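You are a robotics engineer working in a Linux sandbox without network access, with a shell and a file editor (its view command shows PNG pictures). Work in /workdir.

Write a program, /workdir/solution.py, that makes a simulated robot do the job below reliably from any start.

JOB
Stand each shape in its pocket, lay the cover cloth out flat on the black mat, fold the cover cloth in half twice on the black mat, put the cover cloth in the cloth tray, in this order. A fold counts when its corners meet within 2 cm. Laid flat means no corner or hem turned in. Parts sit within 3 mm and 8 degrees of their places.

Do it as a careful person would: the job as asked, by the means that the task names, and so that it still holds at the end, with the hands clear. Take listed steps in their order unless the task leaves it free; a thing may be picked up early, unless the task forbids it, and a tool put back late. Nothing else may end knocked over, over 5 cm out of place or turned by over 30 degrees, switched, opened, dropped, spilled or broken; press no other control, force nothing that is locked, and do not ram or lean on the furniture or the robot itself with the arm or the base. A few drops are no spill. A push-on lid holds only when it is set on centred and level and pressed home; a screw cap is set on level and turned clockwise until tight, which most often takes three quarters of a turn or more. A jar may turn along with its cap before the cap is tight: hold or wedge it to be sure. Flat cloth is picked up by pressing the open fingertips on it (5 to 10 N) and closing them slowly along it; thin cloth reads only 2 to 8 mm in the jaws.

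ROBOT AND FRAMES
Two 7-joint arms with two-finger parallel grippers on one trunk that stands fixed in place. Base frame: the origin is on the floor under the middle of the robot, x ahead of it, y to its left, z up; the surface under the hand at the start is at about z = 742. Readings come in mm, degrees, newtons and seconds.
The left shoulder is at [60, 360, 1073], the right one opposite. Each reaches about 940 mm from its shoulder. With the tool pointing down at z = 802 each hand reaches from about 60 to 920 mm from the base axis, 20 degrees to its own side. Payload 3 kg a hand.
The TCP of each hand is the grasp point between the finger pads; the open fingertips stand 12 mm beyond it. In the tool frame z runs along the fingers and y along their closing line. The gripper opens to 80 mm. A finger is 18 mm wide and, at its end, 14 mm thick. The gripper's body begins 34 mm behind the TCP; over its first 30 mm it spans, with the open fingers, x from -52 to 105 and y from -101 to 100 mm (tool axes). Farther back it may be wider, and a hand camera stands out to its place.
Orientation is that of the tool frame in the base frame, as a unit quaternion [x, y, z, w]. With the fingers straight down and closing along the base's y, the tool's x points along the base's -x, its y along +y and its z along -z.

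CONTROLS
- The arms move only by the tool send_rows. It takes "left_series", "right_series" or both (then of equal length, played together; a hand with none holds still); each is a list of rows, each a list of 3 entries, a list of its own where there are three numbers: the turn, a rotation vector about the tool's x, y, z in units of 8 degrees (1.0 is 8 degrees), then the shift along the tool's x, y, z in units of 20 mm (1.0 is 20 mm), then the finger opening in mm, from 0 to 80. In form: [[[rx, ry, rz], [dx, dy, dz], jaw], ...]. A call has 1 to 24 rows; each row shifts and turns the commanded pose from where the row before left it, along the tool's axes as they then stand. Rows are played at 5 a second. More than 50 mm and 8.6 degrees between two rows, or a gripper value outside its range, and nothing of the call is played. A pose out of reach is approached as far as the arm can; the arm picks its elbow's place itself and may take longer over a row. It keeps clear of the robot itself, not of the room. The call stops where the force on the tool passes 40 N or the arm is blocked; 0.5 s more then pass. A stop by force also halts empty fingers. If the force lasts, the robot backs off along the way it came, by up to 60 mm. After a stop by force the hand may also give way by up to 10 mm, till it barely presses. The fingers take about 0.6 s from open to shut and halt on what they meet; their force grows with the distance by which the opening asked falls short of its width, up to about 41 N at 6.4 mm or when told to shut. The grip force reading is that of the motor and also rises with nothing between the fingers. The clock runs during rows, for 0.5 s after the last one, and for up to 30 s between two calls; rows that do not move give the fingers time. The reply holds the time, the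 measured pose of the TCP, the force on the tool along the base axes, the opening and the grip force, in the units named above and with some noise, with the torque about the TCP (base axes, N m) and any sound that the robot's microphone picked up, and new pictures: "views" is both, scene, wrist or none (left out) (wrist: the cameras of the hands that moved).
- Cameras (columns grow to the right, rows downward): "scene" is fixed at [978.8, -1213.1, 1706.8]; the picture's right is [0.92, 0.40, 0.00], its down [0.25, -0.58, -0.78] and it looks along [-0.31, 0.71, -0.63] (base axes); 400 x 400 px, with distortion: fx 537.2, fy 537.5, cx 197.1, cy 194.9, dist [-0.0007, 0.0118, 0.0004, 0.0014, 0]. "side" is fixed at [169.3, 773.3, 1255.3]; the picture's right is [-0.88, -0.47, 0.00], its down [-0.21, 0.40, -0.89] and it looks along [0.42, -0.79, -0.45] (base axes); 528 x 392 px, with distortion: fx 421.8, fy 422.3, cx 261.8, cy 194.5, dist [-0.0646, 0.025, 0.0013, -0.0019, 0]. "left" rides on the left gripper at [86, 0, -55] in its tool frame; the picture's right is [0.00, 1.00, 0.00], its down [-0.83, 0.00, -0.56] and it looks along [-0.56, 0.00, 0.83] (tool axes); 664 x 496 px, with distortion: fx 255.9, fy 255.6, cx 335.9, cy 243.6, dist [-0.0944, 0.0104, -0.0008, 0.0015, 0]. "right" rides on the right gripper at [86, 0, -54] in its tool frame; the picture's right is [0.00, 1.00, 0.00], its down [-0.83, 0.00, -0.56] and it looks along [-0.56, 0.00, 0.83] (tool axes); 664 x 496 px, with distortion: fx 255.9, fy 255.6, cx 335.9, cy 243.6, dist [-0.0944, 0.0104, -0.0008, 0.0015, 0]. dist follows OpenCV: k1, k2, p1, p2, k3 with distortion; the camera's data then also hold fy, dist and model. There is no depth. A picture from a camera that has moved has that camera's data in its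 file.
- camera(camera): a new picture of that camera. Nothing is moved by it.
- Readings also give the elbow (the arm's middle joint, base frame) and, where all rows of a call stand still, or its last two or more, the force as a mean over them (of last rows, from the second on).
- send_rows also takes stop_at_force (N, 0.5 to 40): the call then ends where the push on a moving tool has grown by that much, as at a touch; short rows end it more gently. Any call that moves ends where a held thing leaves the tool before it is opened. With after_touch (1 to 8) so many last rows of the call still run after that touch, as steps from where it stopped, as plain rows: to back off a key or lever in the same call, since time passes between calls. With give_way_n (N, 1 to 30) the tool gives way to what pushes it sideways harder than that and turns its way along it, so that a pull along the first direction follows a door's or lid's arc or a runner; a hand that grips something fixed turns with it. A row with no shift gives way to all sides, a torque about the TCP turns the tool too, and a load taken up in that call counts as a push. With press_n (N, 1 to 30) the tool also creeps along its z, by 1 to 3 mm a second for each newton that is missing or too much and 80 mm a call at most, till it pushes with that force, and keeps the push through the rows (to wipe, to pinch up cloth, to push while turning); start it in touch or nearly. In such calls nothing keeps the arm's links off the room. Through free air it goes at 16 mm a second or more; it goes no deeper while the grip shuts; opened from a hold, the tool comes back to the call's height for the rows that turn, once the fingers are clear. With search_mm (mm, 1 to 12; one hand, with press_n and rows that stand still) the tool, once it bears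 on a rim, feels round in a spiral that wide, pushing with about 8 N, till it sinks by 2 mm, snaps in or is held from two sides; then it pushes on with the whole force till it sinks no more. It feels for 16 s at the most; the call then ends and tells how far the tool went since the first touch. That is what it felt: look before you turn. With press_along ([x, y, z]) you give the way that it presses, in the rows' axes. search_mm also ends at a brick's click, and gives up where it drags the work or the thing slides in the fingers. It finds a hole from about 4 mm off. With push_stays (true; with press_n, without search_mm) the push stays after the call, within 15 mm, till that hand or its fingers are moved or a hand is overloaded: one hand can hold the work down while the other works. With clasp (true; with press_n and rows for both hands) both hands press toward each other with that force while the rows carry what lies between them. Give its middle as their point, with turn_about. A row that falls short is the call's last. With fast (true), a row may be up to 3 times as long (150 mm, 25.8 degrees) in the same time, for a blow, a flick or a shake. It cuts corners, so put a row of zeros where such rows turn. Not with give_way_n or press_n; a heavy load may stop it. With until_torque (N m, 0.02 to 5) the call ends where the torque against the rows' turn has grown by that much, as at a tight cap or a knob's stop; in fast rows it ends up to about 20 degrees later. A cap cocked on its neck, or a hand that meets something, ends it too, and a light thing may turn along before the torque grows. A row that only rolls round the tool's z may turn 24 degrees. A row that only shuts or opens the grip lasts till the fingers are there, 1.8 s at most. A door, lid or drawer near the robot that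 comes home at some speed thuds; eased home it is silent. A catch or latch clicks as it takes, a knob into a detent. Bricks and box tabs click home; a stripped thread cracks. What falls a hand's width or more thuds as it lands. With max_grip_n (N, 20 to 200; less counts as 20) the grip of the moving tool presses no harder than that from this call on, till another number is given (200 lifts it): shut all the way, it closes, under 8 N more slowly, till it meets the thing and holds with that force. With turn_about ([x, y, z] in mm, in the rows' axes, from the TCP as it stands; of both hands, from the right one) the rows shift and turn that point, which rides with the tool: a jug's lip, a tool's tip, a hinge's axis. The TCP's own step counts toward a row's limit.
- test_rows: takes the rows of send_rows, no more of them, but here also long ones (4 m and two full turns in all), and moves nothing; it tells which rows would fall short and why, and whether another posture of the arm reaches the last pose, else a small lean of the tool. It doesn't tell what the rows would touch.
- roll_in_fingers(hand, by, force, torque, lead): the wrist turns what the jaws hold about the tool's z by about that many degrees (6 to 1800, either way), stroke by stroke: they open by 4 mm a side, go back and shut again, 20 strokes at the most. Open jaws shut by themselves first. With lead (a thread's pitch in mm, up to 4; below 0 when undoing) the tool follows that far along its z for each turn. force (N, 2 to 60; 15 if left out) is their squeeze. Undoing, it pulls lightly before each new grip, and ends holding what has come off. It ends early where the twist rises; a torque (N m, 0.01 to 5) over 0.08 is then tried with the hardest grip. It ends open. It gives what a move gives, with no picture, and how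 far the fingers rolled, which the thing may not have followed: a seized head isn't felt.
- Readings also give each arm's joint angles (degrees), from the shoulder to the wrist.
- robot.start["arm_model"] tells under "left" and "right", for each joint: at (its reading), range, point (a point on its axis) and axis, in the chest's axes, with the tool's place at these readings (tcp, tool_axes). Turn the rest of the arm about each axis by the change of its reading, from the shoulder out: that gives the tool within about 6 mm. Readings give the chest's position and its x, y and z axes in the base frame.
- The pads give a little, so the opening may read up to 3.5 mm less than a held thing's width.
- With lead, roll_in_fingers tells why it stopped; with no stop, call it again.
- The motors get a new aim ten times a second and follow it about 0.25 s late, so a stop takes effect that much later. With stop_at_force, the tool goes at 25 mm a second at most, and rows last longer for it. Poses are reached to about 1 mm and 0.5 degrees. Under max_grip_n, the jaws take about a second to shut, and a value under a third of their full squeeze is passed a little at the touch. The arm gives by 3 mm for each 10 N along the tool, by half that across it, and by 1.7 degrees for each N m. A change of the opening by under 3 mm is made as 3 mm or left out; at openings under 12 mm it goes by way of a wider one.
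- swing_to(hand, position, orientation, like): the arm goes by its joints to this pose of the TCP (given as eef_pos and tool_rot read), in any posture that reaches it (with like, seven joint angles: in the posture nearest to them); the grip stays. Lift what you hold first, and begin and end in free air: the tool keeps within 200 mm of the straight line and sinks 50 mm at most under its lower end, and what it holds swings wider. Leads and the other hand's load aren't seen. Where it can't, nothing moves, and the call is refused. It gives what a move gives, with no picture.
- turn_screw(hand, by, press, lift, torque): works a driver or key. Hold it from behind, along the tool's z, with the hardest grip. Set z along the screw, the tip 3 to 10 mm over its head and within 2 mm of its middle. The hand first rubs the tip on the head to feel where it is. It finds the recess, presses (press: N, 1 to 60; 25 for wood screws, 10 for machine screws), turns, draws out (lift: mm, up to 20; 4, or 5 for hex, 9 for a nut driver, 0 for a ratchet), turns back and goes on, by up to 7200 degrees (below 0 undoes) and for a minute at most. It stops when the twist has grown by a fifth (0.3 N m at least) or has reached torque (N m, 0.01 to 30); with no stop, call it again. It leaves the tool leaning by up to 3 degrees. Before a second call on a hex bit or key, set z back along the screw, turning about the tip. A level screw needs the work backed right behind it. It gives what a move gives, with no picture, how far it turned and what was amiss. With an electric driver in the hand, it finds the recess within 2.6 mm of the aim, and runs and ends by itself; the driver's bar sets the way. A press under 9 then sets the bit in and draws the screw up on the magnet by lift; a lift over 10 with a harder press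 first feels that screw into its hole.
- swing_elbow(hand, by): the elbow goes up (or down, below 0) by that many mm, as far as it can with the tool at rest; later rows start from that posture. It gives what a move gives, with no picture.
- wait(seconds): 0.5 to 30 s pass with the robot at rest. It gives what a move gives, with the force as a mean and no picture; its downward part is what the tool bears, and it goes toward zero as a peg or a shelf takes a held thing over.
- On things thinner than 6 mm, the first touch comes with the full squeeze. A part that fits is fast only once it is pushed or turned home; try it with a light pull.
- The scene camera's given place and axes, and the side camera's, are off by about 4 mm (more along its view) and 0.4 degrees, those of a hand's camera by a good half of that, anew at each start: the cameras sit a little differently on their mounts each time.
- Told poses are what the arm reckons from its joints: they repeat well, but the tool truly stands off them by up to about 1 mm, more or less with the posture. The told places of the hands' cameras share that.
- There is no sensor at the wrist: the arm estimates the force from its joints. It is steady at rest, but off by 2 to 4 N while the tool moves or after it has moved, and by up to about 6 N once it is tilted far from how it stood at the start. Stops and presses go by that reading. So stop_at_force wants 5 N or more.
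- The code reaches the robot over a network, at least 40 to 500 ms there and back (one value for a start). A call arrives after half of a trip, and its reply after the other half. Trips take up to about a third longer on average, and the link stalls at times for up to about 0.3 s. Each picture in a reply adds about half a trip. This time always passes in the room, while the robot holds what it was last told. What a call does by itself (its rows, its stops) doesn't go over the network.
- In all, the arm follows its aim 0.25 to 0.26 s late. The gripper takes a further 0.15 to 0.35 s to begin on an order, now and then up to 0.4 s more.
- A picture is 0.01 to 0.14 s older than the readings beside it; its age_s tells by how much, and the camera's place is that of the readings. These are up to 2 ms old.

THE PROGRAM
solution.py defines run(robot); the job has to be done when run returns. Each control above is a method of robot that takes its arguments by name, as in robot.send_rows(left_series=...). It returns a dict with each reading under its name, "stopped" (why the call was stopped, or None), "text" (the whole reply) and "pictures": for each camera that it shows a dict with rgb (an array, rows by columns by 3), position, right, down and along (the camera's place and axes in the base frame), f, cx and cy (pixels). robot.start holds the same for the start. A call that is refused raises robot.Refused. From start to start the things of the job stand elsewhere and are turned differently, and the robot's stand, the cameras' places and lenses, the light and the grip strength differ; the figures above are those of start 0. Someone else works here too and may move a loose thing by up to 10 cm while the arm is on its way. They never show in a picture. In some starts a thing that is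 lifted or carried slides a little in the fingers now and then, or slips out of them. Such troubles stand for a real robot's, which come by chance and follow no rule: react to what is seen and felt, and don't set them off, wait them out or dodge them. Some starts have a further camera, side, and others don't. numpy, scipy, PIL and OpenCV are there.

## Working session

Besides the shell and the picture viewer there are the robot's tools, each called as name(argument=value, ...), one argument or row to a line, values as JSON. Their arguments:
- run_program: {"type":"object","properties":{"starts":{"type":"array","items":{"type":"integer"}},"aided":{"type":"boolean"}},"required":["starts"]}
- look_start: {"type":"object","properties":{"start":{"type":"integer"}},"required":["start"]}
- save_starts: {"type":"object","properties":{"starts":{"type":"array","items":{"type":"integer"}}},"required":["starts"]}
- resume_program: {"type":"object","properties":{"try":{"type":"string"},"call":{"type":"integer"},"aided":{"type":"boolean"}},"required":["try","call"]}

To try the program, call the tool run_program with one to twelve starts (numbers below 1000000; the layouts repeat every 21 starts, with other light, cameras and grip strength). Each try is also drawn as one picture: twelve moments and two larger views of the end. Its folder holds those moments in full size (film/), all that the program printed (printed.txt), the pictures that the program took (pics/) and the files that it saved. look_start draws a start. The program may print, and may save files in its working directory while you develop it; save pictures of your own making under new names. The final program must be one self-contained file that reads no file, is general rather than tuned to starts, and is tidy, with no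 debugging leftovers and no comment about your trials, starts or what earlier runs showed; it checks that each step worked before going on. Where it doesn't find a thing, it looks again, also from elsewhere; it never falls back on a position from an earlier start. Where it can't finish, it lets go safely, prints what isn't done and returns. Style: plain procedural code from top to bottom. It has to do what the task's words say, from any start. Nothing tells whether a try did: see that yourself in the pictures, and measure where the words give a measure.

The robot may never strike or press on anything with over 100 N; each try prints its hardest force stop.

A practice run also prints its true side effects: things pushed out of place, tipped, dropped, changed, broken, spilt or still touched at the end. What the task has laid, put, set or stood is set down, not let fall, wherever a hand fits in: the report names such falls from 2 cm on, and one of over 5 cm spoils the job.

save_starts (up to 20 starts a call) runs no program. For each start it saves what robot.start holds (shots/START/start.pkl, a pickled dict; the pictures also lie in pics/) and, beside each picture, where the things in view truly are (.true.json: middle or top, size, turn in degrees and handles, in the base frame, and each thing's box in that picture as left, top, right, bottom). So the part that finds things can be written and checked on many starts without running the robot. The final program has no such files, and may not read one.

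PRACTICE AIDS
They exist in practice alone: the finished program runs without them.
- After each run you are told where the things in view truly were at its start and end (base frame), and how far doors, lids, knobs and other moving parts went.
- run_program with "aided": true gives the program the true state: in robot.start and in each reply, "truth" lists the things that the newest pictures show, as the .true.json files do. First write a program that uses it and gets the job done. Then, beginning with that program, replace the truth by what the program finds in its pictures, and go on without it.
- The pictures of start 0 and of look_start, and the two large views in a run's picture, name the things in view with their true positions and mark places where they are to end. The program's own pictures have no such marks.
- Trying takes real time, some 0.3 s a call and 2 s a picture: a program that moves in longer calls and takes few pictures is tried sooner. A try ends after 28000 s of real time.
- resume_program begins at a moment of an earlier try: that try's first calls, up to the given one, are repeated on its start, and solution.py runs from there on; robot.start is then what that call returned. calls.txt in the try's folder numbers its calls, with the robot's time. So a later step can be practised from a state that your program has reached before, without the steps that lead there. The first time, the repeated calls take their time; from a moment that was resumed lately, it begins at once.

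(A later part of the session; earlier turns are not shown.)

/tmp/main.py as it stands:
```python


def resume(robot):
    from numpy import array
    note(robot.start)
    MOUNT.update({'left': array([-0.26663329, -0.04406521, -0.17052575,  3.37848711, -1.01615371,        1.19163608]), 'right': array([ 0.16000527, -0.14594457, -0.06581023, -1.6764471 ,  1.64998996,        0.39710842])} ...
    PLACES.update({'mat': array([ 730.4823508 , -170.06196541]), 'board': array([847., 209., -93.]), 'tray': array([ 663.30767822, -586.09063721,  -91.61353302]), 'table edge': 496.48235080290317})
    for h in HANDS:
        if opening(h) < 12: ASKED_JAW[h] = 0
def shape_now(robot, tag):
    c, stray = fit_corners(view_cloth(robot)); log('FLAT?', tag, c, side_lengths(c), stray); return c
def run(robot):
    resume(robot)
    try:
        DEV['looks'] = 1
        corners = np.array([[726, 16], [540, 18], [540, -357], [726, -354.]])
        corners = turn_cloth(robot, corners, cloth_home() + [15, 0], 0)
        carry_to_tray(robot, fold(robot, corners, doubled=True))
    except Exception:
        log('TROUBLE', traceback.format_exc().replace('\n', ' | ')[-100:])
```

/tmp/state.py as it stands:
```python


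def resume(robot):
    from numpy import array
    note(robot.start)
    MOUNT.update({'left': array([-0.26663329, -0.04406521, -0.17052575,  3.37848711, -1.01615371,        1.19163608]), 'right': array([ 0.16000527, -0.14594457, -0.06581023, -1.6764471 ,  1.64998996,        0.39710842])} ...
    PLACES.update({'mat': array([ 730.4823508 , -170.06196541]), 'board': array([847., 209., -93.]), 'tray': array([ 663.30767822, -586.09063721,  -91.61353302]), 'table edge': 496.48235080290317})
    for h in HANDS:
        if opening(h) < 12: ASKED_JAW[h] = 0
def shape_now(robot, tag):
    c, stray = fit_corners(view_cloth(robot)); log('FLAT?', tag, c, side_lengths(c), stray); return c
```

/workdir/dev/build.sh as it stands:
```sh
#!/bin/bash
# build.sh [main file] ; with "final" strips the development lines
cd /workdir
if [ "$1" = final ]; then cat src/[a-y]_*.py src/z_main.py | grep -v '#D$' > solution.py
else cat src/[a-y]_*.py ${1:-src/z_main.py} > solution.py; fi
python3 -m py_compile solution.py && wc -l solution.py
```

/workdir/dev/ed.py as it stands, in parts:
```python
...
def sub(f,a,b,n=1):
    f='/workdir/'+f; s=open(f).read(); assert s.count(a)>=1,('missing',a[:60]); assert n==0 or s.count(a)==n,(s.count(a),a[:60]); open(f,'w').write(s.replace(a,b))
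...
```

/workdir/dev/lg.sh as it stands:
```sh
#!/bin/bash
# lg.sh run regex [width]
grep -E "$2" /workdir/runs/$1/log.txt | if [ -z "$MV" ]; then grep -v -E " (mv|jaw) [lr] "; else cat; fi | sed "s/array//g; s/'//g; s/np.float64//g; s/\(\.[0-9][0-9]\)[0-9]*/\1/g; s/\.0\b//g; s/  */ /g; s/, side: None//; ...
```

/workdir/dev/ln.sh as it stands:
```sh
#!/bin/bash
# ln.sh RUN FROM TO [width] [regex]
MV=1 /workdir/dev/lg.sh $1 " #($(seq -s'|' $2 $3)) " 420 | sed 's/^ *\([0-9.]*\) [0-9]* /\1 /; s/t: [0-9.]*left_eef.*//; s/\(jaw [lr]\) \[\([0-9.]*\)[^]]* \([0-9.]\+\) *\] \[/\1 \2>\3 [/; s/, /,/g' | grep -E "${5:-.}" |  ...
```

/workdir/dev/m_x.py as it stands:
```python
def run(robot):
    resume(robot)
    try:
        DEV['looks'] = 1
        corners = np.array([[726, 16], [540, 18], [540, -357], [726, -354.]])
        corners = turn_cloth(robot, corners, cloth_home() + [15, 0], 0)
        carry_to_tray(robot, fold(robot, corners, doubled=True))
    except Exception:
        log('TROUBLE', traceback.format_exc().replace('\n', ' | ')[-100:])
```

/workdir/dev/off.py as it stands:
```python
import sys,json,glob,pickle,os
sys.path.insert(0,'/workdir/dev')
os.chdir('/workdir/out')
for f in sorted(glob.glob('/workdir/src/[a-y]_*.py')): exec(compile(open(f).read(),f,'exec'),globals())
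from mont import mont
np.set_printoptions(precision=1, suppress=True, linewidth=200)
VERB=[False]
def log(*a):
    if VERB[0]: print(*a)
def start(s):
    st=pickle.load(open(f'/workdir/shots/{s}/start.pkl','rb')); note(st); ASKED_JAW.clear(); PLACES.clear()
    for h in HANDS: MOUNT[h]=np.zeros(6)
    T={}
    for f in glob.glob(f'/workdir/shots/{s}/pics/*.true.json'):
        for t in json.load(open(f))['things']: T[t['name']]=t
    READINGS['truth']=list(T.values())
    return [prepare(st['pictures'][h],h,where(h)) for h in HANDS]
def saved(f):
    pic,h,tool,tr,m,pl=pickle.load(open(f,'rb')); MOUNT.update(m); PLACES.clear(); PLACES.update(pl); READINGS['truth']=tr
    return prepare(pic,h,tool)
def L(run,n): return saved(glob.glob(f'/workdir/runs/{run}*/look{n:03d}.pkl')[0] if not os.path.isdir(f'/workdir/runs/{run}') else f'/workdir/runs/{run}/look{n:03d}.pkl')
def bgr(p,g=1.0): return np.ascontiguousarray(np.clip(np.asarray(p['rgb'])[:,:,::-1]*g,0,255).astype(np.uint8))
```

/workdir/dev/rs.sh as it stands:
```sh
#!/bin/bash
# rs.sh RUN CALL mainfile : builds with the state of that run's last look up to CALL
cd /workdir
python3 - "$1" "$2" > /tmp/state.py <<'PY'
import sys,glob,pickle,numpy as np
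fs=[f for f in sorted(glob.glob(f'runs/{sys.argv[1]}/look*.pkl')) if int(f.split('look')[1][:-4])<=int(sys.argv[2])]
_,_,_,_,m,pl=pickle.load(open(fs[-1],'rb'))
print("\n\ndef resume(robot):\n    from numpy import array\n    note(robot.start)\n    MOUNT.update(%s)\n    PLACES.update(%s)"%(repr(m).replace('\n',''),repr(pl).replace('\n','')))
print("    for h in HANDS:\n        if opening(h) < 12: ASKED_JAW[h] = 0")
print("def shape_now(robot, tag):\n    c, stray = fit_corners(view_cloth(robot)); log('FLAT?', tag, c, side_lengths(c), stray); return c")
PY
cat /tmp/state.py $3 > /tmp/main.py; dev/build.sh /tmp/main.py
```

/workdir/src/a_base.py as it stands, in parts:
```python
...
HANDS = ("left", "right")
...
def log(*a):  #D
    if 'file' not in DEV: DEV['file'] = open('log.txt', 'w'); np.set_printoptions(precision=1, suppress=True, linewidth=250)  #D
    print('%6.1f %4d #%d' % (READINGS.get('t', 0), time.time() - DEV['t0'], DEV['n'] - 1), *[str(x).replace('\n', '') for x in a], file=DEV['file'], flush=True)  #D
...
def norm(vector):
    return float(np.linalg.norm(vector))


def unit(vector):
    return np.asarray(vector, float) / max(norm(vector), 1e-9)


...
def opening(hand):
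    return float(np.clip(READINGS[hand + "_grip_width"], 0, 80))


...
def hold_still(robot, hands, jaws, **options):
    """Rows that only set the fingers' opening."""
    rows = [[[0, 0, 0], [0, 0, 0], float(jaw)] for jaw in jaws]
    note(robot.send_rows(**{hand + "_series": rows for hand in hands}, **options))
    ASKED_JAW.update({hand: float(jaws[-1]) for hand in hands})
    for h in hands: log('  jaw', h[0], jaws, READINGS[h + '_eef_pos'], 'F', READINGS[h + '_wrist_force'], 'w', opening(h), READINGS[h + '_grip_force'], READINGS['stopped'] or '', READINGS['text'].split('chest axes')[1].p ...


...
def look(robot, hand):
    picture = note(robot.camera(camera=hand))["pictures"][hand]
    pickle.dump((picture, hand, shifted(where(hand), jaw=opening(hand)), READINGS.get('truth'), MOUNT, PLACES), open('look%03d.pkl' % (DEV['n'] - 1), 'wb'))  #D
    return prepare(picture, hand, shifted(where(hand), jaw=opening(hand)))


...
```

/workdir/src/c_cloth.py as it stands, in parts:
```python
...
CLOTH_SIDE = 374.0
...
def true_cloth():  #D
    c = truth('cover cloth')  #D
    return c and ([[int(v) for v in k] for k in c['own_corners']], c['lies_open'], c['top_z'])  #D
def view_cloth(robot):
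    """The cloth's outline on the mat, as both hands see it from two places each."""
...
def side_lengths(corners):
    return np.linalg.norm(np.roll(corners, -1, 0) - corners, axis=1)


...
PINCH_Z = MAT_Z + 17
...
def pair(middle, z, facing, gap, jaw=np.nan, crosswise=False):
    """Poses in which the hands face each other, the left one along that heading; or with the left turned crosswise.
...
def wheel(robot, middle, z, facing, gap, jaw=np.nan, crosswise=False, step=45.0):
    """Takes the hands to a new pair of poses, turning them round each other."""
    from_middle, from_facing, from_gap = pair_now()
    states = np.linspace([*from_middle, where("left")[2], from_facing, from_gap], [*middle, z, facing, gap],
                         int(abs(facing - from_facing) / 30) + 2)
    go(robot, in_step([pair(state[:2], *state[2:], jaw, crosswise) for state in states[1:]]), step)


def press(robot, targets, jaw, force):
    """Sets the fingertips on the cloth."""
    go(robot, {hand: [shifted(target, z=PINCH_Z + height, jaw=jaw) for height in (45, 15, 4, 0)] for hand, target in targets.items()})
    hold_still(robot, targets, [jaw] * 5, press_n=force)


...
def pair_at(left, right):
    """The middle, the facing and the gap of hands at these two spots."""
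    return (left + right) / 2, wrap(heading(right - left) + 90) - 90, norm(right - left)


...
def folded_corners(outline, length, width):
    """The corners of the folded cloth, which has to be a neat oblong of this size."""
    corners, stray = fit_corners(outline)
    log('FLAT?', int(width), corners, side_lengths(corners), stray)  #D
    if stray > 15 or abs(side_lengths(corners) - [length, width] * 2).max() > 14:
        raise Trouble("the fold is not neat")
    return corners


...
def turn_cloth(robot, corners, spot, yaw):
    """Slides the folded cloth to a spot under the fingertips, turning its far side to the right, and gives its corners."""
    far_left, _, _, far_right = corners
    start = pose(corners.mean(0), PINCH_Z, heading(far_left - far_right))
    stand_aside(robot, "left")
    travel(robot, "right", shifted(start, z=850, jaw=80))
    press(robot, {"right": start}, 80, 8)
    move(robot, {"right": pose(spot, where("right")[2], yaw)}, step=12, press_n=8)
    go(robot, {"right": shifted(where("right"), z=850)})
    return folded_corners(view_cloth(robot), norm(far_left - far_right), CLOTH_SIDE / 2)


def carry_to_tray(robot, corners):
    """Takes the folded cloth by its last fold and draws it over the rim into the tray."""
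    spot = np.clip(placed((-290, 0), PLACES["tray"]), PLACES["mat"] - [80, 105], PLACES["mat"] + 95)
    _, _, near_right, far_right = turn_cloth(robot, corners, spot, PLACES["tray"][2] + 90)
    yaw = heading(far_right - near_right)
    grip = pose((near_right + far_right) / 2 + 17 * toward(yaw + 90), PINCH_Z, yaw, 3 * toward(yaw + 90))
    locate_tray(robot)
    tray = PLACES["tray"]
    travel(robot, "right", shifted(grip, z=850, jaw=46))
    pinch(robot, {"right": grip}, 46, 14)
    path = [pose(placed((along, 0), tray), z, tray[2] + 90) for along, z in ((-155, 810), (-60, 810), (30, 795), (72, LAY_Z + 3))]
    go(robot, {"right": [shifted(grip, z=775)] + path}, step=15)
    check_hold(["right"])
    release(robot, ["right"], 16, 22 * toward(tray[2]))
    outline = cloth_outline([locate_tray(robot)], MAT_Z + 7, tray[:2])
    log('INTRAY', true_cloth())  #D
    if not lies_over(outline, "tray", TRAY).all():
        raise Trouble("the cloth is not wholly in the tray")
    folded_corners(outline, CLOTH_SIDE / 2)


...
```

```bash
cd /workdir && cat src/b_shapes.py | sed -n 330,660p
```

```text
def grip_pose(name, place, foot, grip, jaw=np.nan):
    """A grip is a closing heading on the shape, the side (90 or -90) that the camera faces, and a tilt."""
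    closing, facing, tilt = grip
    spot = placed(grip_span(name, closing)[1], place)
    return tilted_pose(spot, foot + SHAPES[name]["height"] - GRIP_DEPTH, place[2] + closing + facing, tilt, jaw)


def hand_merit(name, target, width):
    """Mostly the room that the fingers have, less for a wrist turned far, a tilt or an arm folded tight."""
    twist = abs(target[3] - easy_yaw("left", target))
    spare = spare_reach("left", shifted(target, z=CARRY_Z))
    if twist > 145 or not 5 < spare < 507:
        return -np.inf
    obstacles = obstacles_for(name)
    if gap_between(obstacles[0], target[:2] + CIRCLE) < 0:
        del obstacles[0]
    parts = [rectangle(10, 8) + [0, side * (width / 2 + 8)] for side in (-1, 1)]
    if target[4:6] @ toward(target[3]) > 5:
        parts.append(rectangle(45, 60) - [75, 0])
    room = min([gap_between(placed(part, target[[0, 1, 3]]), outline) for part in parts for outline in obstacles] + [12])
    return room - twist / 60 - norm(target[4:6]) / 4 - max(0, spare - 482) / 2


def grip_merit(name, place, grip):
    return hand_merit(name, grip_pose(name, place, TABLE_Z, grip), grip_span(name, grip[0])[0])


def like_grips(name, grip):
    """The grips that hold the shape just as the given one does."""
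    return [(grip[0] + turn, *grip[1:]) for turn in range(0, 360, SHAPES[name]["period"])]


def plan_transfer(name, goal=None):
    """The merit of the best way to move a standing shape, with its grips at the start and at the goal."""
    plans = []
    for like in itertools.product(SHAPES[name]["grips"], (90, -90), (0, 25)):
        first, take = max((grip_merit(name, PLACES[name]["place"], grip), grip) for grip in like_grips(name, like))
        second, leave = first, None
        if goal is not None and like[2] == 0:
            second, leave = max((grip_merit(name, goal, grip), grip) for grip in like_grips(name, like))
        elif like[2] and spare_reach("left", pose(PLACES[name]["place"], CARRY_Z)) < 482:
            continue
        plans.append((min(first, second + 3) + 0.2 * (first + second), take, leave))
    return max(plans, key=lambda plan: plan[0])


def holds_shape(name, grip):
    return -5 < opening("left") - grip_span(name, grip[0])[0] < 3


def look_closely(robot, name, target):
    """Reads a shape's place anew from above the given pose. Tells whether it still rests as it was thought to."""
    before = PLACES[name]
    travel(robot, "left", shifted(target, z=CARRY_Z, jaw=target[6]))
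    shape = find_shape(look(robot, "left"), name)
    log('CLOSE', name, shape, true_shape(name))  #D
    if not shape:
        raise Trouble(f"the {name} is not where it was seen")
    period = SHAPES[name]["period"] if shape["side"] is None else 180
    shape["place"][2] = before["place"][2] + wrap(shape["place"][2] - before["place"][2], period)
    PLACES[name] = shape
    return norm(shape["place"] - before["place"]) < 15 and all(shape[key] == before[key] for key in ("side", "seated"))


def close_at(robot, target):
    go(robot, {"left": shifted(target, z=815, jaw=target[6])})
    go(robot, {"left": target}, step=10, stop_at_force=12)
    hold_still(robot, ["left"], [0])
    if opening("left") < 12:
        raise Trouble("the fingers closed on nothing")


def let_go(robot):
    hold_still(robot, ["left"], [min(opening("left") + 8, 80)] * 2)
    go(robot, {"left": shifted(where("left"), z=CARRY_Z)})


def set_down(robot, name, target):
    """Lowers the held shape till it meets the table, lets go, and sees how it rests there."""
    travel(robot, "left", shifted(target, z=CARRY_Z))
    if opening("left") < 12:
        raise Trouble(f"the {name} has left the fingers")
    go(robot, {"left": shifted(target, up=28)}, step=25)
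    move(robot, {"left": shifted(target, up=-10)}, step=5, stop_at_force=8)
    let_go(robot)
    look_closely(robot, name, pose(target, CARRY_Z, target[3]))


def seat_shape(robot, name, grip):
    """Carries the held shape to its pocket and lowers it to the pocket's floor, feeling for the way in if need be."""
    travel(robot, "left", shifted(grip_pose(name, pocket_place(name, PLACES["board"]), POCKET_FLOOR, grip), z=CARRY_Z))
    if not holds_shape(name, grip):
        raise Trouble(f"the {name} is not rightly in the fingers")
    target = grip_pose(name, pocket_place(name, track_board(look(robot, "left"))), POCKET_FLOOR, grip)
    over_rim = shifted(target, up=BOARD_TOP - POCKET_FLOOR + 16)
    go(robot, {"left": [shifted(target, z=CARRY_Z - 5), over_rim]})
    move(robot, {"left": [shifted(over_rim, up=-4), shifted(target, up=-4)]}, step=5, stop_at_force=7)
    log('SEAT', name, (where('left') - target)[:6], true_shape(name))  #D
    if where("left")[2] > target[2] + 3:
        hold_still(robot, ["left"], [0] * 3, press_n=8, search_mm=4)
        log('SEARCHED', name, (where('left') - target)[:6])  #D
    if where("left")[2] > target[2] + 9:
        raise Trouble(f"the {name} does not go into its pocket")


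def centre_shape(robot, name, grip):
    """Checks from above that a shape stands in its pocket, and sets it right if it stands askew there."""
    for _ in range(2):
        picture = look(robot, "left")
        pocket = pocket_place(name, track_board(picture))
        shape = find_shape(picture, name)
        if not (shape and shape["seated"]):
            raise Trouble(f"the {name} is not seen in its pocket")
        PLACES[name] = shape
        miss = shape["place"] - pocket
        miss[2] = 0 if is_round(name) else wrap(miss[2], SHAPES[name]["period"])
        log('CENTRE', name, miss, '%.2f' % shape['misfit'], 'true', true_miss(name))  #D
        if norm(miss[:2]) < 1.8 and abs(miss[2]) < 4.5:
            break
        close_at(robot, grip_pose(name, pocket + miss, POCKET_FLOOR, grip))
        target = grip_pose(name, pocket, POCKET_FLOOR, grip)
        move(robot, {"left": [shifted(where("left"), up=2), shifted(target, up=2), target]}, stop_at_force=10)
        let_go(robot)
    CENTRED.add(name)


def transfer_shape(robot, name, keep_out=()):
    """Moves a standing shape into its pocket; or aside, if it stands in the given areas or too near the shoulder."""
    merit, take, leave = plan_transfer(name, None if keep_out else pocket_place(name, PLACES["board"]))
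    log('TRANSFER', name, merit, take, leave)  #D
    TAKEN.append(name)
    if merit == -np.inf:
        raise Trouble(f"the {name} is out of reach")
    jaw = grip_span(name, take[0])[0] + float(np.clip(grip_merit(name, PLACES[name]["place"], take) + 3, 8, 14))
    if not look_closely(robot, name, grip_pose(name, PLACES[name]["place"], TABLE_Z, take, jaw)):
        return
    CENTRED.discard(name)
    start = grip_pose(name, PLACES[name]["place"], PLACES[name]["foot"], take)
    close_at(robot, start)
    if leave:
        try:
            seat_shape(robot, name, leave)
            let_go(robot)
            centre_shape(robot, name, leave)
            return
        except Trouble:
            if ASKED_JAW["left"] > 0 or opening("left") < 12:
                raise
    spot = free_spot(name, keep_out=keep_out)
    yaw = np.clip(start[3], easy_yaw("left", spot) - 110, easy_yaw("left", spot) + 110)
    set_down(robot, name, tilted_pose(spot, TABLE_Z + SHAPES[name]["height"] - GRIP_DEPTH, yaw, take[2]))
    if leave:
        raise Trouble(f"the {name} had to be put down again")


def fallen_grip(name, turn, tilt):
    """A grip on a fallen shape: across the end that is to be its top if the camera is down, else in the middle."""
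    shape = PLACES[name]
    length, width, height = np.ptp(body(name, shape["side"]), axis=0)
    yaw = shape["place"][2] + turn
    spot = shape["place"][:2] - toward(yaw) * (length / 2 - GRIP_DEPTH) * (tilt < 0)
    return tilted_pose(spot, shape["foot"] + max(height / 2, 17 + abs(tilt) / 10), yaw, tilt, (length if turn % 180 else width) + 14)


def raise_shape(robot, name, keep_out=()):
    """Tips a fallen shape upright. Without room for that, or if it is only in the way, it is laid down elsewhere."""
    options = [(turn, tilt) for turn in (0, 90, 180, 270) for tilt in (0, 25)] + ([] if keep_out else [(0, -20), (180, -20)])
    grips = [fallen_grip(name, *option) for option in options]
    merits = [hand_merit(name, grip, grip[6] - 14) + 12 * (tilt < 0) for grip, (_, tilt) in zip(grips, options)]
    turn, tilt = options[int(np.argmax(merits))]
    log('RAISE', name, turn, tilt, np.array(merits))  #D
    TAKEN.append(name)
    if max(merits) == -np.inf:
        raise Trouble(f"the {name} is out of reach")
    if not look_closely(robot, name, fallen_grip(name, turn, tilt)):
        return
    start = fallen_grip(name, turn, tilt)
    close_at(robot, start)
    spot = free_spot(name, 40 if keep_out else 110, keep_out)
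    if tilt < 0:
        set_down(robot, name, tilted_pose(spot, TABLE_Z + SHAPES[name]["height"] - GRIP_DEPTH, -70, 57))
    else:
        set_down(robot, name, tilted_pose(spot, start[2] - PLACES[name]["foot"] + TABLE_Z, -(turn % 180), tilt))


def pocket_distance(name, board):
    return norm(pocket_place(name, board)[:2] - shoulder("left")[:2])


def seated_grip(name, boards):
    """The merit of the best grip on a shape in its pocket, for all these places of the board, and that grip."""
    likes = itertools.product(SHAPES[name]["grips"], (90, -90), [0])
    return max((min(grip_merit(name, pocket_place(name, board), grip) for board in boards), grip)
               for like in likes for grip in like_grips(name, like))


def hover_over_pocket(robot, name, grip):
    target = grip_pose(name, pocket_place(name, PLACES["board"]), POCKET_FLOOR, grip)
    travel(robot, "left", shifted(target, z=CARRY_Z, jaw=grip_span(name, grip[0])[0] + 9))


def drag_board(robot, goal):
    """Slides the board to a place, holding it by a shape that already stands in it."""
    board = PLACES["board"]
    goal = np.append(goal[:2], board[2] + wrap(goal[2] - board[2]))
    way = heading(goal - board)
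    handles = []
    for name in seated_shapes():
        ahead, aside = placed(pocket_place(name, board)[:2] - board[:2], (0, 0, -way))
        merit, grip = seated_grip(name, (board, (board + goal) / 2, goal))
        slack = 30 - ahead / 5 if is_round(name) else 5 * (name in ("oval", "hexagon"))
        handles.append((merit - abs(aside) / 15 - slack, name, grip))
    merit, name, grip = max(handles, default=(-np.inf, None, None))
    log('DRAG', board, goal, merit, name, grip)  #D
    if merit == -np.inf:
        raise Trouble("the board cannot be got hold of")
    hover_over_pocket(robot, name, grip)
    start = grip_pose(name, pocket_place(name, track_board(look(robot, "left"))), POCKET_FLOOR, grip)
    close_at(robot, shifted(start, z=BOARD_TOP + 21))
    CENTRED.discard(name)
    end = grip_pose(name, pocket_place(name, goal), POCKET_FLOOR, grip)
    move(robot, {"left": shifted(end, z=where("left")[2])}, step=8, stop_at_force=20)
    PLACES["board"] = goal + (where("left") - end)[[0, 1, 3]]
    let_go(robot)
    board, share = locate_board(look(robot, "left"))
    log('BOARD dragged', board, share, truth('shape board').get('centre'), truth('shape board').get('yaw'))  #D
    if share < 0.45 or norm((board - PLACES["board"])[:2]) > 40:
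        PLACES["board unsure"] = True
        raise Trouble("the board is not where it was dragged")
    PLACES["board"] = board
    centre_shape(robot, name, grip)


def mat_overlap(outline):
    return max(0.0, 8 - gap_between(outline, mat_outline()))


def bring_board_nearer(robot, names):
    """One step toward having these shapes' pockets within reach: clears the board's way, or drags it."""
    board = PLACES["board"]
    plans = []
    for shift in itertools.product(range(-260, 1, 10), range(-60, 51, 10), (-15, 0, 15)):
        goal = board + shift
        if max(pocket_distance(name, goal) for name in names) < UPRIGHT_REACH - 15:
            swept = hull(np.vstack([placed(BOARD, board), placed(BOARD, goal)]))
            in_way = [name for name in loose_shapes() if gap_between(footprint(name), swept) < 14]
            cost = norm(shift) + abs(shift[2]) + 30 * len(in_way)
            plans.append((cost + 10 * (mat_overlap(swept) + mat_overlap(placed(BOARD, goal))), shift, in_way, swept))
    if not plans:
        raise Trouble("the board is out of reach")
    _, shift, in_way, swept = min(plans, key=lambda plan: plan[0])
    standing = [name for name in in_way if PLACES[name]["side"] is None]
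    if standing:
        transfer_shape(robot, max(standing, key=lambda name: plan_transfer(name)[0]), [swept])
    elif in_way:
        raise_shape(robot, in_way[0], [swept])
    else:
        drag_board(robot, board + shift)


def settle_board(robot):
    """Leaves the board close to where it belongs, and as far off the mat as that allows."""
    home = PLACES["board home"]
    shifts = itertools.product(range(-36, 37, 6), range(-36, 37, 6), range(-18, 19, 6))
    goal = min((home + shift for shift in shifts if norm(shift[:2]) <= 37),
               key=lambda place: mat_overlap(placed(BOARD, place)) + norm(place - home) / 8)
    for leeway in (12, 15, 20, np.inf):
        board = PLACES["board"]
        if (norm((board - home)[:2]) < 44 and abs(wrap(board[2] - home[2])) < 24
                and mat_overlap(placed(BOARD, board)) < mat_overlap(placed(BOARD, goal)) + leeway):
            return
        drag_board(robot, goal)
    raise Trouble("the board is not back in its place")


def next_shape_step(robot):
    """Does the most pressing thing for the shapes in sight. Tells whether there was anything to do."""
    board = PLACES["board"]
    fallen = sorted((name for name in loose_shapes() if PLACES[name]["side"] is not None), key=TAKEN.count)
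    on_board = [name for name in fallen if gap_between(footprint(name), placed(BOARD, board)) < 0]
    waiting = [name for name in SHAPES if PLACES[name] and name not in fallen + list(CENTRED & set(seated_shapes()))]
    near = [name for name in waiting if pocket_distance(name, board) < UPRIGHT_REACH]
    unchecked = [name for name in near if PLACES[name]["seated"]]
    if on_board:
        raise_shape(robot, on_board[0], [placed(BOARD, board)])
    elif unchecked:
        _, grip = seated_grip(unchecked[0], [board])
        hover_over_pocket(robot, unchecked[0], grip)
        centre_shape(robot, unchecked[0], grip)
    elif near:
        merits = [plan_transfer(name, pocket_place(name, board))[0] - SHAPES[name]["height"] / 4 - 2 * TAKEN.count(name)
                  for name in near]
        transfer_shape(robot, near[int(np.argmax(merits))])
    elif fallen:
        raise_shape(robot, fallen[0])
    elif waiting:
        bring_board_nearer(robot, waiting)
    return bool(fallen or waiting)


def stand_shapes(robot):
    """Goes on until a fresh survey shows every shape in its pocket."""
    for _ in range(16):
        try:
            survey(robot)
            if len(CENTRED & set(seated_shapes())) == len(SHAPES):
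                settle_board(robot)
                log('SHAPES DONE', [true_miss(n) for n in SHAPES])  #D
                return
            for _ in range(20):
                if len(TAKEN) > 45 or not next_shape_step(robot):
                    break
        except Trouble as trouble:
            print("Looking again:", trouble)
            log('TROUBLE', trouble)  #D
            if ASKED_JAW.get("left") == 0 and opening("left") > 12:
                move(robot, {"left": shifted(where("left"), z=TABLE_Z)}, step=10, stop_at_force=8)
                let_go(robot)
    raise Trouble("not all shapes are in their pockets with the board in its place")
```

```bash
cd /workdir && python3 - <<'E'
import sys; sys.path.insert(0,'dev')
from ed import *
sub('src/c_cloth.py','''    if stray > 15 or abs(side_lengths(corners) - [length, width] * 2).max() > 14:''','''    excess = side_lengths(corners) - [length, width] * 2
    if stray > 15 or excess.max() > 15 or excess.min() < -30:''')
sub('src/c_cloth.py','''    return folded_corners(view_cloth(robot), norm(far_left - far_right), CLOTH_SIDE / 2)''','''    return folded_corners(view_cloth(robot), CLOTH_SIDE / round(CLOTH_SIDE / norm(far_left - far_right)), CLOTH_SIDE / 2)''')
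sub('src/c_cloth.py','''    folded_corners(outline, CLOTH_SIDE / 2)
''','''    folded_corners(outline, CLOTH_SIDE / 2, CLOTH_SIDE / 2)
''')
E
dev/rs.sh 056_start6 162 dev/m_x.py; cat dev/v1.py; cat dev/v4.py
```

```text
1648 solution.py
# v1.py RUNPREFIX [cell]: top views at each VIEW line
exec(open('/workdir/dev/off.py').read())
import re
cell=float(sys.argv[2]) if len(sys.argv)>2 else 1.6
def top(pics,m,cell=1.6,half=270,z=746):
    g=floor_grid(m-half,m+half,cell,z); num=0; den=0
    for p in pics:
        w=(sample(p,p['free'],g)>0.99)*(1/np.linalg.norm(g-p['position'],axis=2)*300)**40
        c=sample(p,p['colour'],g); cm=colour_mask(p,CLOTH_COLOUR)
        num=num+w[...,None]*c*(170/np.median(p['colour'][...,2][cm]) if cm.any() else 1); den=den+w
    return np.clip(num/(den[...,None]+1e-30),0,255).astype(np.uint8)[:,:,::-1].copy()
if __name__=='__main__' and len(sys.argv)>1:
  rows=[]
  for r in sorted(sum([glob.glob('/workdir/runs/'+a+'*') for a in sys.argv[1].split(',')],[])):
    lines=open(r+'/log.txt').read().split('\n'); ims=[]
    looks=sorted(int(f.split('look')[1][:-4]) for f in glob.glob(r+'/look*.pkl'))
    for i,l in enumerate(lines):
        if ' VIEW ' not in l: continue
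        n=int(l.split('#')[1].split()[0])
        pics=[saved(r+'/look%03d.pkl'%k) for k in [k for k in looks if k<=n][-4:]]
        m=PLACES['mat']; im=top(pics,m,cell)
        px=lambda q:tuple(int(v) for v in ((np.array(q[:2])-(m-270))/cell)[::-1])
        try:
            for q in cloth_outline(pics,745,m)[::3]: cv2.circle(im,px(q),0,(0,255,255))
        except Trouble: pass
        for k in truth('cover cloth').get('own_corners',[]): cv2.circle(im,px(k),4,(0,0,255) if k[2]<752 else (0,255,0),1)
        for l2 in lines[i+1:i+4]:
            if 'CHOSE' in l2:
                for a in re.findall(r'\[\s*(-?[\d.]+)\s*,?\s+(-?[\d.]+)\s*\]',l2): cv2.drawMarker(im,px(np.array(a,float)),(255,255,255),0,8)
        im=im[::-1,::-1].copy(); cv2.putText(im,r.split('/')[-1]+' #%d'%n,(5,14),0,0.45,(0,0,255),1); ims.append(im)
    rows.append(ims)
  W=min(max(map(len,rows)),int(sys.argv[3]) if len(sys.argv)>3 else 6); allim=[]
  for ims in rows: allim+=ims+[ims[0]*0]*(-len(ims)%W) if ims else []
  mont(allim,W,'m1.png')
# v4.py "RUN:cond;..." [cols] [top,bottom,left,right] [scale]: crops round the fingertips
import sys; A=sys.argv[1:]; sys.argv=sys.argv[:1]
exec(open('/workdir/dev/off.py').read())
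box=[int(v) for v in (A[2] if len(A)>2 else '200,440,212,452').split(',')]; sc=float(A[3]) if len(A)>3 else 1.25
ims=[]
for spec in A[0].split(';'):
  r,ns=spec.split(':')
  for n in sorted(int(f.split('look')[1][:-4]) for f in glob.glob('/workdir/runs/'+r+'/look*.pkl')):
    p=saved('/workdir/runs/'+r+'/look%03d.pkl'%n); z=p['tool'][2]
    if not eval(ns): continue
    im=cv2.resize(bgr(p,1.7)[box[0]:box[1],box[2]:box[3]],None,fx=sc,fy=sc,interpolation=cv2.INTER_CUBIC if sc>1 else cv2.INTER_AREA); cv2.putText(im,r[:3]+' #%d %s'%(n,p['hand'][0]),(5,14),0,0.45,(0,0,255),1); ims.append(im)
mont(ims,int(A[1]) if len(A)>1 else 4,'m1.png')
```

resume_program(
  try="056_start6",
  call=162,
  aided=true,
)

```text
start 6: the program ran to its end; ended at 353 s after 41 calls; force stops 0; side effects: none; picture: runs/062_start6/film.png
truly, at the start (base frame, mm): shape board middle [847.0, 209.0, 750.0], turned -93.0 degrees; square prism middle [613.0, 306.0, 762.0], turned 176.0 degrees; thick cylinder middle [735.0, 199.0, 758.0], turned -94.0 degrees; hexagonal prism middle [609.0, 79.0, 761.0], turned 25.0 degrees; triangular prism middle [693.0, 298.0, 760.0], turned -45.0 degrees; thin cylinder middle [689.0, 94.0, 765.0], turned 101.0 degrees; flat slab middle [635.0, 138.0, 758.0], turned 57.0 degrees; diamond prism middle [662.0, 195.0, 760.0], turned -112.0 degrees; oval prism middle [708.0, 391.0, 759.0], turned -6.0 degrees; cover cloth middle [770.0, -223.0, 764.0], its own corners [[659.0, -143.0, 749.0], [703.0, -300.0, 743.0], [764.0, -249.0, 793.0], [856.0, -133.0, 745.0]], 27% lying open; black mat top [730.0, -170.0, 742.0], turned -90.0 degrees; cloth tray top [661.0, -587.0, 744.0], turned -92.0 degrees; cloth tray middle [661.0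, -587.0, 757.0], turned -92.0 degrees
truly, at the end (base frame, mm): shape board middle [847.0, 209.0, 750.0], turned -93.0 degrees; square prism middle [613.0, 306.0, 762.0], turned 176.0 degrees; thick cylinder middle [735.0, 199.0, 758.0], turned -94.0 degrees; hexagonal prism middle [609.0, 79.0, 761.0], turned 25.0 degrees; triangular prism middle [693.0, 298.0, 760.0], turned -45.0 degrees; thin cylinder middle [689.0, 94.0, 765.0], turned 101.0 degrees; flat slab middle [635.0, 138.0, 758.0], turned 57.0 degrees; diamond prism middle [662.0, 195.0, 760.0], turned -112.0 degrees; oval prism middle [708.0, 391.0, 759.0], turned -6.0 degrees; cover cloth middle [719.0, -185.0, 750.0], its own corners [[702.0, -74.0, 743.0], [616.0, -84.0, 745.0], [566.0, -189.0, 743.0], [647.0, -140.0, 743.0]], 29% lying open; black mat top [730.0, -170.0, 742.0], turned -90.0 degrees; cloth tray top [661.0, -587.0, 744.0], turned -92.0 degrees; cloth tray middle [661.0, -587.0, 757.0], turned -92.0 degrees
```

```bash
cd /workdir && dev/ln.sh 062_start6 0 45 200 | head -90
```

```text
291.9 #1 mv l [430,430,1000,0,0,0,80] err [-1.1 -0.6 1.3 0.2 0. 0. ] F [-0.5,-0.8,-0.1] w 79.8 0 q [-18,-25,8,155,4,50,-14] 
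294.3 #2 mv r [633,-169,850,90,0,0,80] err [ 0.4 0.2 -0.4 0.2 0.5 -0.2] F [-1.6,1.2,0.2] w 79.8 0 q [22,28,-3,116,2,36,-73] 
296 #3 mv r [633,-169,759,90,0,0,80] err [-0.9 -0.2 -0.3 0.2 -0.2 -0. ] F [-1.6,-0.4,0.7] w 79.8 0 q [22,39,-3,113,4,28,-75] 
297.6 #4 jaw r 80>80 [632.9,-169.3,756.3] F [-1.6,0.7,8.4] w 79.8 0 
300.8 #5 mv r [745,-170,756,0,0,0,80] err [ 0.2 0.4 -0.2 0.1 -0.2 -0. ] F [-4.1,0.5,10.1] w 79.8 0.1 q [30,56,-18,83,22,45,4] 
302 #6 mv r [746,-170,850,0,0,0,80] err [-0.5 -1.4 -5.4 0. -0.1 -0. ] F [-0.5,1.5,-0.4] w 79.8 0 q [32,46,-21,86,19,51,5] 
305.1 #7 mv l [620,-20,1010,-55,0,0,80] err [-1. -0. -1.9 -0. -0. 0.4] F [0.1,0.1,-1.1] w 79.8 0.1 q [11,28,28,92,-15,64,-12] 
305.1 #7 mv r [620,-320,1010,55,0,0,80] err [-1.1 1.2 0.6 0. 0.2 -0.2] F [-0.8,2.6,1] w 79.8 0.1 q [24,6,-20,120,3,54,-53] 
307.7 #10 mv l [727,17,1010,-105,0,0,80] err [ 0.6 0.2 1.1 -0.1 -0.1 -0.2] F [0,0,-1] w 79.8 0 q [8,45,31,65,-22,75,-68] 
307.7 #10 mv r [780,-330,1010,105,0,0,80] err [ 0.6 -0.4 -0.3 -0. -0.4 0.2] F [-0.6,-0.8,0.3] w 79.8 0.1 q [13,36,-15,77,9,69,-107] 
307.7 #12 VIEW ([[919,-63,744],[552,-95,747],[549,-98,743],[917,-65,743]],0.5,752)
307.7 #12 FLAT? 187 [[ 918.4 -59.2] [ 550.8 -94. ] [ 567. -276.1] [ 936. -244.1]] [369.2 182.8 370.3 185.8] 6.49
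311.3 #13 mv l [735,-82,880,-175,1,-12,41] err [ 0. 0.3 0. -0.1 0.3 0.2] F [-0.2,-0.2,0.1] w 40.8 0.1 q [9,66,41,58,-31,59,-133] 
311.3 #13 mv r [750,-248,880,95,-1,12,41] err [ 0.8 -0.3 0.1 0. 0.3 -0.1] F [-0.5,1.2,0.8] w 40.8 0.1 q [14,39,-9,90,23,52,-103] 
313 #14 mv l [735,-82,759,-175,0,-2,41] err [-2. 1.1 15.5 0. 0. -0.2] F [-0.9,0,0.2] w 40.8 0.1 q [25,85,31,26,-31,71,-137] 
313 #14 mv r [750,-248,759,95,-1,12,41] err [-0.1 -0.1 3.6 -0.4 -0. -0.2] F [0.5,1,3.2] w 40.8 0 q [12,52,-6,87,25,43,-105] 
314.6 #15 mv l [735,-82,759,-175,0,-2,41] err [-1.4 2.1 12.7 0. 0. -0.2] F [-0.4,0.6,-1.6] w 40.8 0.1 q [25,86,31,26,-31,71,-137] 
314.6 #15 mv r [750,-248,759,95,-1,12,41] err [-0.1 0.1 3.7 0.1 -0.2 -0.1] F [0.7,0.5,2.3] w 40.8 0.1 q [12,52,-5,87,25,43,-105] 
315.6 #16 mv l [735,-82,759,-175,0,-2,41] err [-2.6 2.2 10.2 0. -0.1 -0.2] F [0,-0.1,-1.8] w 40.8 0 q [26,87,29,22,-29,72,-138] 
315.6 #16 mv r [750,-248,759,95,-1,12,41] err [-0.1 0.5 5.3 0.1 0.3 0.3] F [-0.2,1.9,1.8] w 40.8 0.1 q [12,51,-5,88,25,43,-106] 
316.5 #17 mv l [735,-82,759,-175,0,-2,41] err [-1.9 1.6 7.9 -0.3 0.3 0. ] F [-0.4,-1.1,-0.7] w 40.8 0 q [26,86,29,25,-30,71,-137] 
316.5 #17 mv r [750,-248,759,95,-1,12,41] err [ 0.2 0.4 3.1 0.1 -0.1 -0.2] F [-1.4,1.2,1.8] w 40.8 0 q [12,52,-5,87,25,43,-105] 
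317.5 #18 mv l [735,-82,759,-175,0,-2,41] err [-1.8 1.9 7.5 -0.2 0.3 0. ] F [0.4,0.2,-1.5] w 40.8 0 q [25,84,27,29,-28,69,-137] 
317.5 #18 mv r [750,-248,759,95,-1,12,41] err [-0.8 -0.3 4. -0.4 -0. -0.2] F [-0.4,1,1.1] w 40.8 0 q [12,52,-5,88,25,43,-105] 
318.6 #19 jaw l 41>41 [731.4,-79.6,757.1] F [-1.1,-1.5,0.2] w 40.8 0.1 
318.6 #19 jaw r 41>41 [749.9,-247.1,757.7] F [0,1.2,4.2] w 40.8 0 
320.5 #20 jaw l 40.8>12. [731.4,-79.8,754.9] F [1.9,-0.4,9.8] w 37.2 1.1 
320.5 #20 jaw r 40.8>12. [751.1,-246.9,757.7] F [0.6,0.4,9.8] w 36.8 0 
323.1 #21 jaw l 37.2>12. [732.6,-81,755.6] F [-0.2,-0.1,1.6] w 10 0.4 stopped in row 7 (left hand): the held thing left the tool; 
323.1 #21 jaw r 37.2>12. [750.8,-245,757.6] F [-1.8,0.4,4.5] w 9.8 0.1 stopped in row 7 (left hand): the held thing left the tool; 
324.8 #22 jaw l [0] [733,-81.3,755.6] F [-0.9,0.9,3.6] w 1.6 35.9 
324.8 #22 jaw r [0] [751,-244.6,757.7] F [-1,1.1,3.8] w 2.2 35.5 
324.8 #22 PINCHED [1.6,2.2] ([[922,-74,744],[555,-101,747],[553,-103,743],[920,-75,743]],0.48,759)
326.4 #23 mv l [733,-81,860,-174,1,-13,0] err [-0.3 0.1 -2.1 0.1 -0.2 0.4] F [-0.2,1.4,-1.6] w 1.6 35.5 q [14,64,31,60,-20,55,-136] 
326.4 #23 mv r [751,-245,860,96,-1,13,0] err [-1.1 -0.8 -1.7 -0.1 0.1 0.1] F [0.1,0.9,1.3] w 2.2 36.3 q [11,41,-5,90,22,50,-104] 
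326.4 #25 TRIAL [1.6,2.2] ([[861,-62,743],[616,-88,743],[615,-93,743],[849,-69,743]],0.33,861)
328.6 #26 mv l [733,-81,955,-174,1,-13,0] err [-0.1 0.2 0.6 0.1 -0.2 0.1] F [1.7,-1.5,-0.1] w 1.6 35.4 q [13,56,33,58,-18,63,-136] 
328.6 #26 mv r [751,-245,955,96,-1,13,0] err [ 0.5 0.4 1. -0.1 0.1 0.1] F [-0.3,0.2,1.1] w 2.2 36 q [11,34,-6,88,19,60,-100] 
328.6 #28 TRIAL [1.6,2.2] ([[751,-63,791],[718,-68,795],[731,-141,743],[727,-201,743]],0.11,958)
332.7 #29 mv l [461,-81,955,-180,0,-11,0] err [-0.2 0. -0.7 0.3 0.4 -0.4] F [0.8,0.1,-0.1] w 1.6 36.1 q [3,18,45,123,-8,36,-128] 
332.7 #29 mv r [461,-245,955,90,0,11,0] err [ 0. -1.1 -0.2 0.3 -0.2 -0.1] F [0,0.8,1.6] w 2.2 36 q [18,-12,-5,152,15,38,-89] 
334.3 #30 HANG ([[487,-65,789],[449,-65,794],[447,-154,724],[468,-227,724]],0.11,956)
341.2 #32 mv l [790,-81,768,-180,21,-16,0] err [-0.3 -1. -0.5 -0.1 0.1 0.2] F [1.1,1.3,-1.3] w 1.6 35.7 q [19,77,22,52,-29,29,-138] 
341.2 #32 mv r [790,-245,768,90,0,11,0] err [-0.5 0.4 0.3 -0.1 -0.1 0. ] F [-0.1,-0.5,1.7] w 2.4 35.7 q [15,58,-11,75,27,49,-99] 
341.2 #32 TRIAL laid ([[702,-74,743],[616,-84,745],[567,-189,743],[648,-140,743]],0.28,776)
342.5 #33 jaw l [32] [789.9,-82.1,767.1] F [1.1,1.2,-1.3] w 31.6 0.1 
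342.5 #33 jaw r [32] [789.9,-245.6,767.4] F [0.5,-0.1,2.4] w 32.4 0.1 
343.8 #34 mv l [826,-82,774,-180,21,-16,32] err [-13.5 -0.1 -0.1 -0.2 -0.3 -0. ] F [0.9,0.7,0.8] w 31.6 0 q [24,90,23,24,-22,42,-148] 
343.8 #34 mv r [826,-246,774,90,0,11,32] err [-0.2 -0.2 0.5 0.2 -0.1 -0.1] F [-1.2,0.7,2.3] w 32.4 0.1 q [13,66,-11,60,25,56,-96] 
345.5 #35 mv l [795,-72,880,-180,21,-16,32] err [ 0.3 -0.1 1.1 0.1 0.1 0. ] F [1.9,-0.4,-0.2] w 31.6 0 q [15,62,24,62,-26,34,-139] 
345.5 #35 mv r [826,-246,880,90,0,11,32] err [-0.2 0.4 0. -0.1 0.1 0.1] F [-2.4,0.3,-0.2] w 32.4 0.1 q [13,55,-11,63,23,63,-94] 
349.7 #36 mv l [620,-20,1010,-55,0,0,80] err [-0.3 0.8 -1.4 -0. 0.3 -0.3] F [0.2,-0.8,0.8] w 79.6 0.1 q [28,26,7,93,-3,62,-19] 
349.7 #36 mv r [620,-320,1010,55,0,0,80] err [-0.1 -0.1 -0.5 -0.1 0.1 -0.1] F [0.3,0.2,0.5] w 79.8 0.1 q [31,7,-28,120,4,54,-54] 
352.9 #39 mv l [727,17,1010,-105,0,0,80] err [ 0.1 -1.1 0.1 0. -0.3 0. ] F [0.4,-1.1,0] w 79.6 0 q [19,42,12,65,-9,73,-74] 
352.9 #39 mv r [780,-330,1010,105,0,0,80] err [-0.2 0.8 0.8 -0. 0. -0.2] F [-0.4,0,-1] w 79.8 0.1 q [17,36,-20,78,12,68,-109] 
352.9 #41 VIEW ([[702,-74,743],[616,-84,745],[566,-189,743],[647,-140,743]],0.29,775)
352.9 #41 FLAT? 187 [[ 822.1 -59. ] [ 621. -86.3] [ 584.7 -289.9] [ 798.4 -245.2]] [202.9 206.8 218.3 187.7] 40.28
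352.9 #41 TROUBLE ed_corners | raise Trouble("the fold is not neat") | <run_path>.Trouble: the fold is not neat | 
```

```bash
cd /workdir && python3 dev/v4.py "062_start6:z<1000" 2 "0,496,0,664" 0.8 && cp out/m1.png out/m2.png && python3 dev/v1.py 062 1.2 3; ls runs/062_start6 runs/062_start6/film
```

```text
runs/062_start6:
calls.txt
film
film.png
log.txt
look008.pkl
look009.pkl
look011.pkl
look012.pkl
look024.pkl
look025.pkl
look027.pkl
look028.pkl
look037.pkl
look038.pkl
look040.pkl
look041.pkl
pics
printed.txt
solution.py

runs/062_start6/film:
00_288s.png
01_288s.png
02_305s.png
03_305s.png
04_305s.png
05_323s.png
06_323s.png
07_341s.png
08_341s.png
09_341s.png
10_353s.png
11_353s.png
```

View /workdir/out/m2.png

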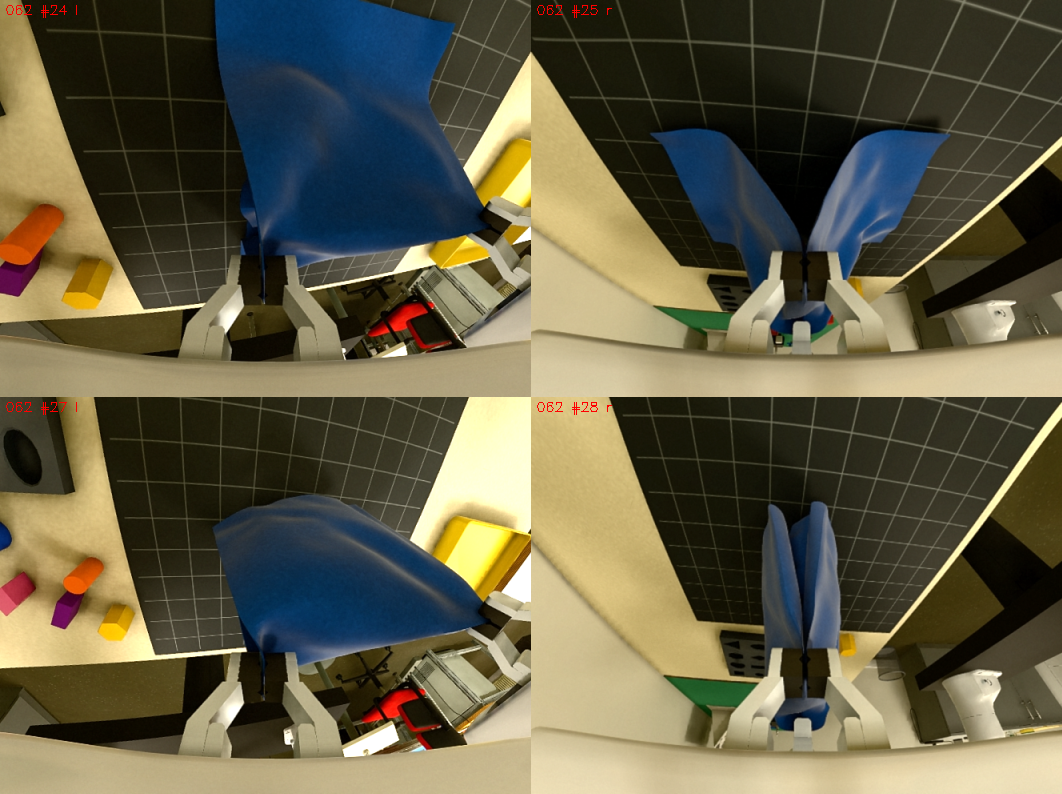

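View /workdir/out/m1.png

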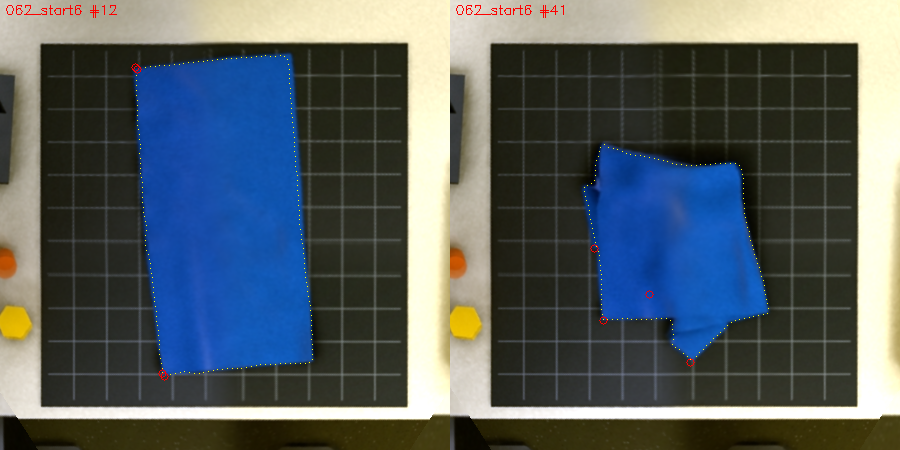

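```bash
cd /workdir && grep -n "" runs/062_start6/calls.txt | sed -n '160,180p' | cut -c1-100; cat > dev/m_x.py <<'E'
def gather(robot, hands, force, to=12):
    for _ in range(4):
        widest = max(map(opening, hands))
        if widest > to + 6:
            hold_still(robot, hands, np.linspace(widest, to, round((widest - to) / 4.5) + 2), press_n=force)
    log('GATHERED', true_cloth())

def run(robot):
    resume(robot)
    try:
        corners = np.array([[918.4, -59.2], [550.8, -94.], [567., -276.1], [936., -244.1]])
        far_left, near_left, near_right, far_right = corners
        left, right = (far_left + near_left) / 2, (far_right + near_right) / 2
        across = unit(right - left)
        middle, facing, gap = pair_at(left + 14 * across, right - 12 * across)
        W = 76
        wheel(robot, middle, 880, facing, gap, W)
        targets = pair(middle, PINCH_Z - 3, facing, gap, W)
        press(robot, targets, W, 8)
        gather(robot, HANDS, 8, 36)
        look(robot, 'left'); look(robot, 'right')
        gather(robot, HANDS, 8)
        hold_still(robot, HANDS, [0], press_n=3, max_grip_n=30)
        wheel(robot, middle, 820, facing, gap, step=22)
        look(robot, 'left'); look(robot, 'right'); log('TRIAL', [opening(h) for h in HANDS], true_cloth())
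    except Exception:
        log('TROUBLE', traceback.format_exc().replace('\n', ' | ')[-100:])
E
dev/rs.sh 062_start6 12 dev/m_x.py
```

```text
160:160 287.5 s send_rows
161:161 287.6 s camera
162:162 287.9 s camera
163:163 291.9 s send_rows
164:164 294.3 s send_rows
165:165 296.0 s send_rows
166:166 297.6 s send_rows
167:167 300.8 s send_rows
168:168 302.0 s send_rows
169:169 305.1 s send_rows
170:170 305.2 s camera
171:171 305.4 s camera
172:172 307.7 s send_rows
173:173 307.8 s camera
174:174 308.1 s camera
175:175 311.3 s send_rows
176:176 313.0 s send_rows
177:177 314.6 s send_rows
178:178 315.6 s send_rows
179:179 316.5 s send_rows
180:180 317.5 s send_rows
1666 solution.py
```

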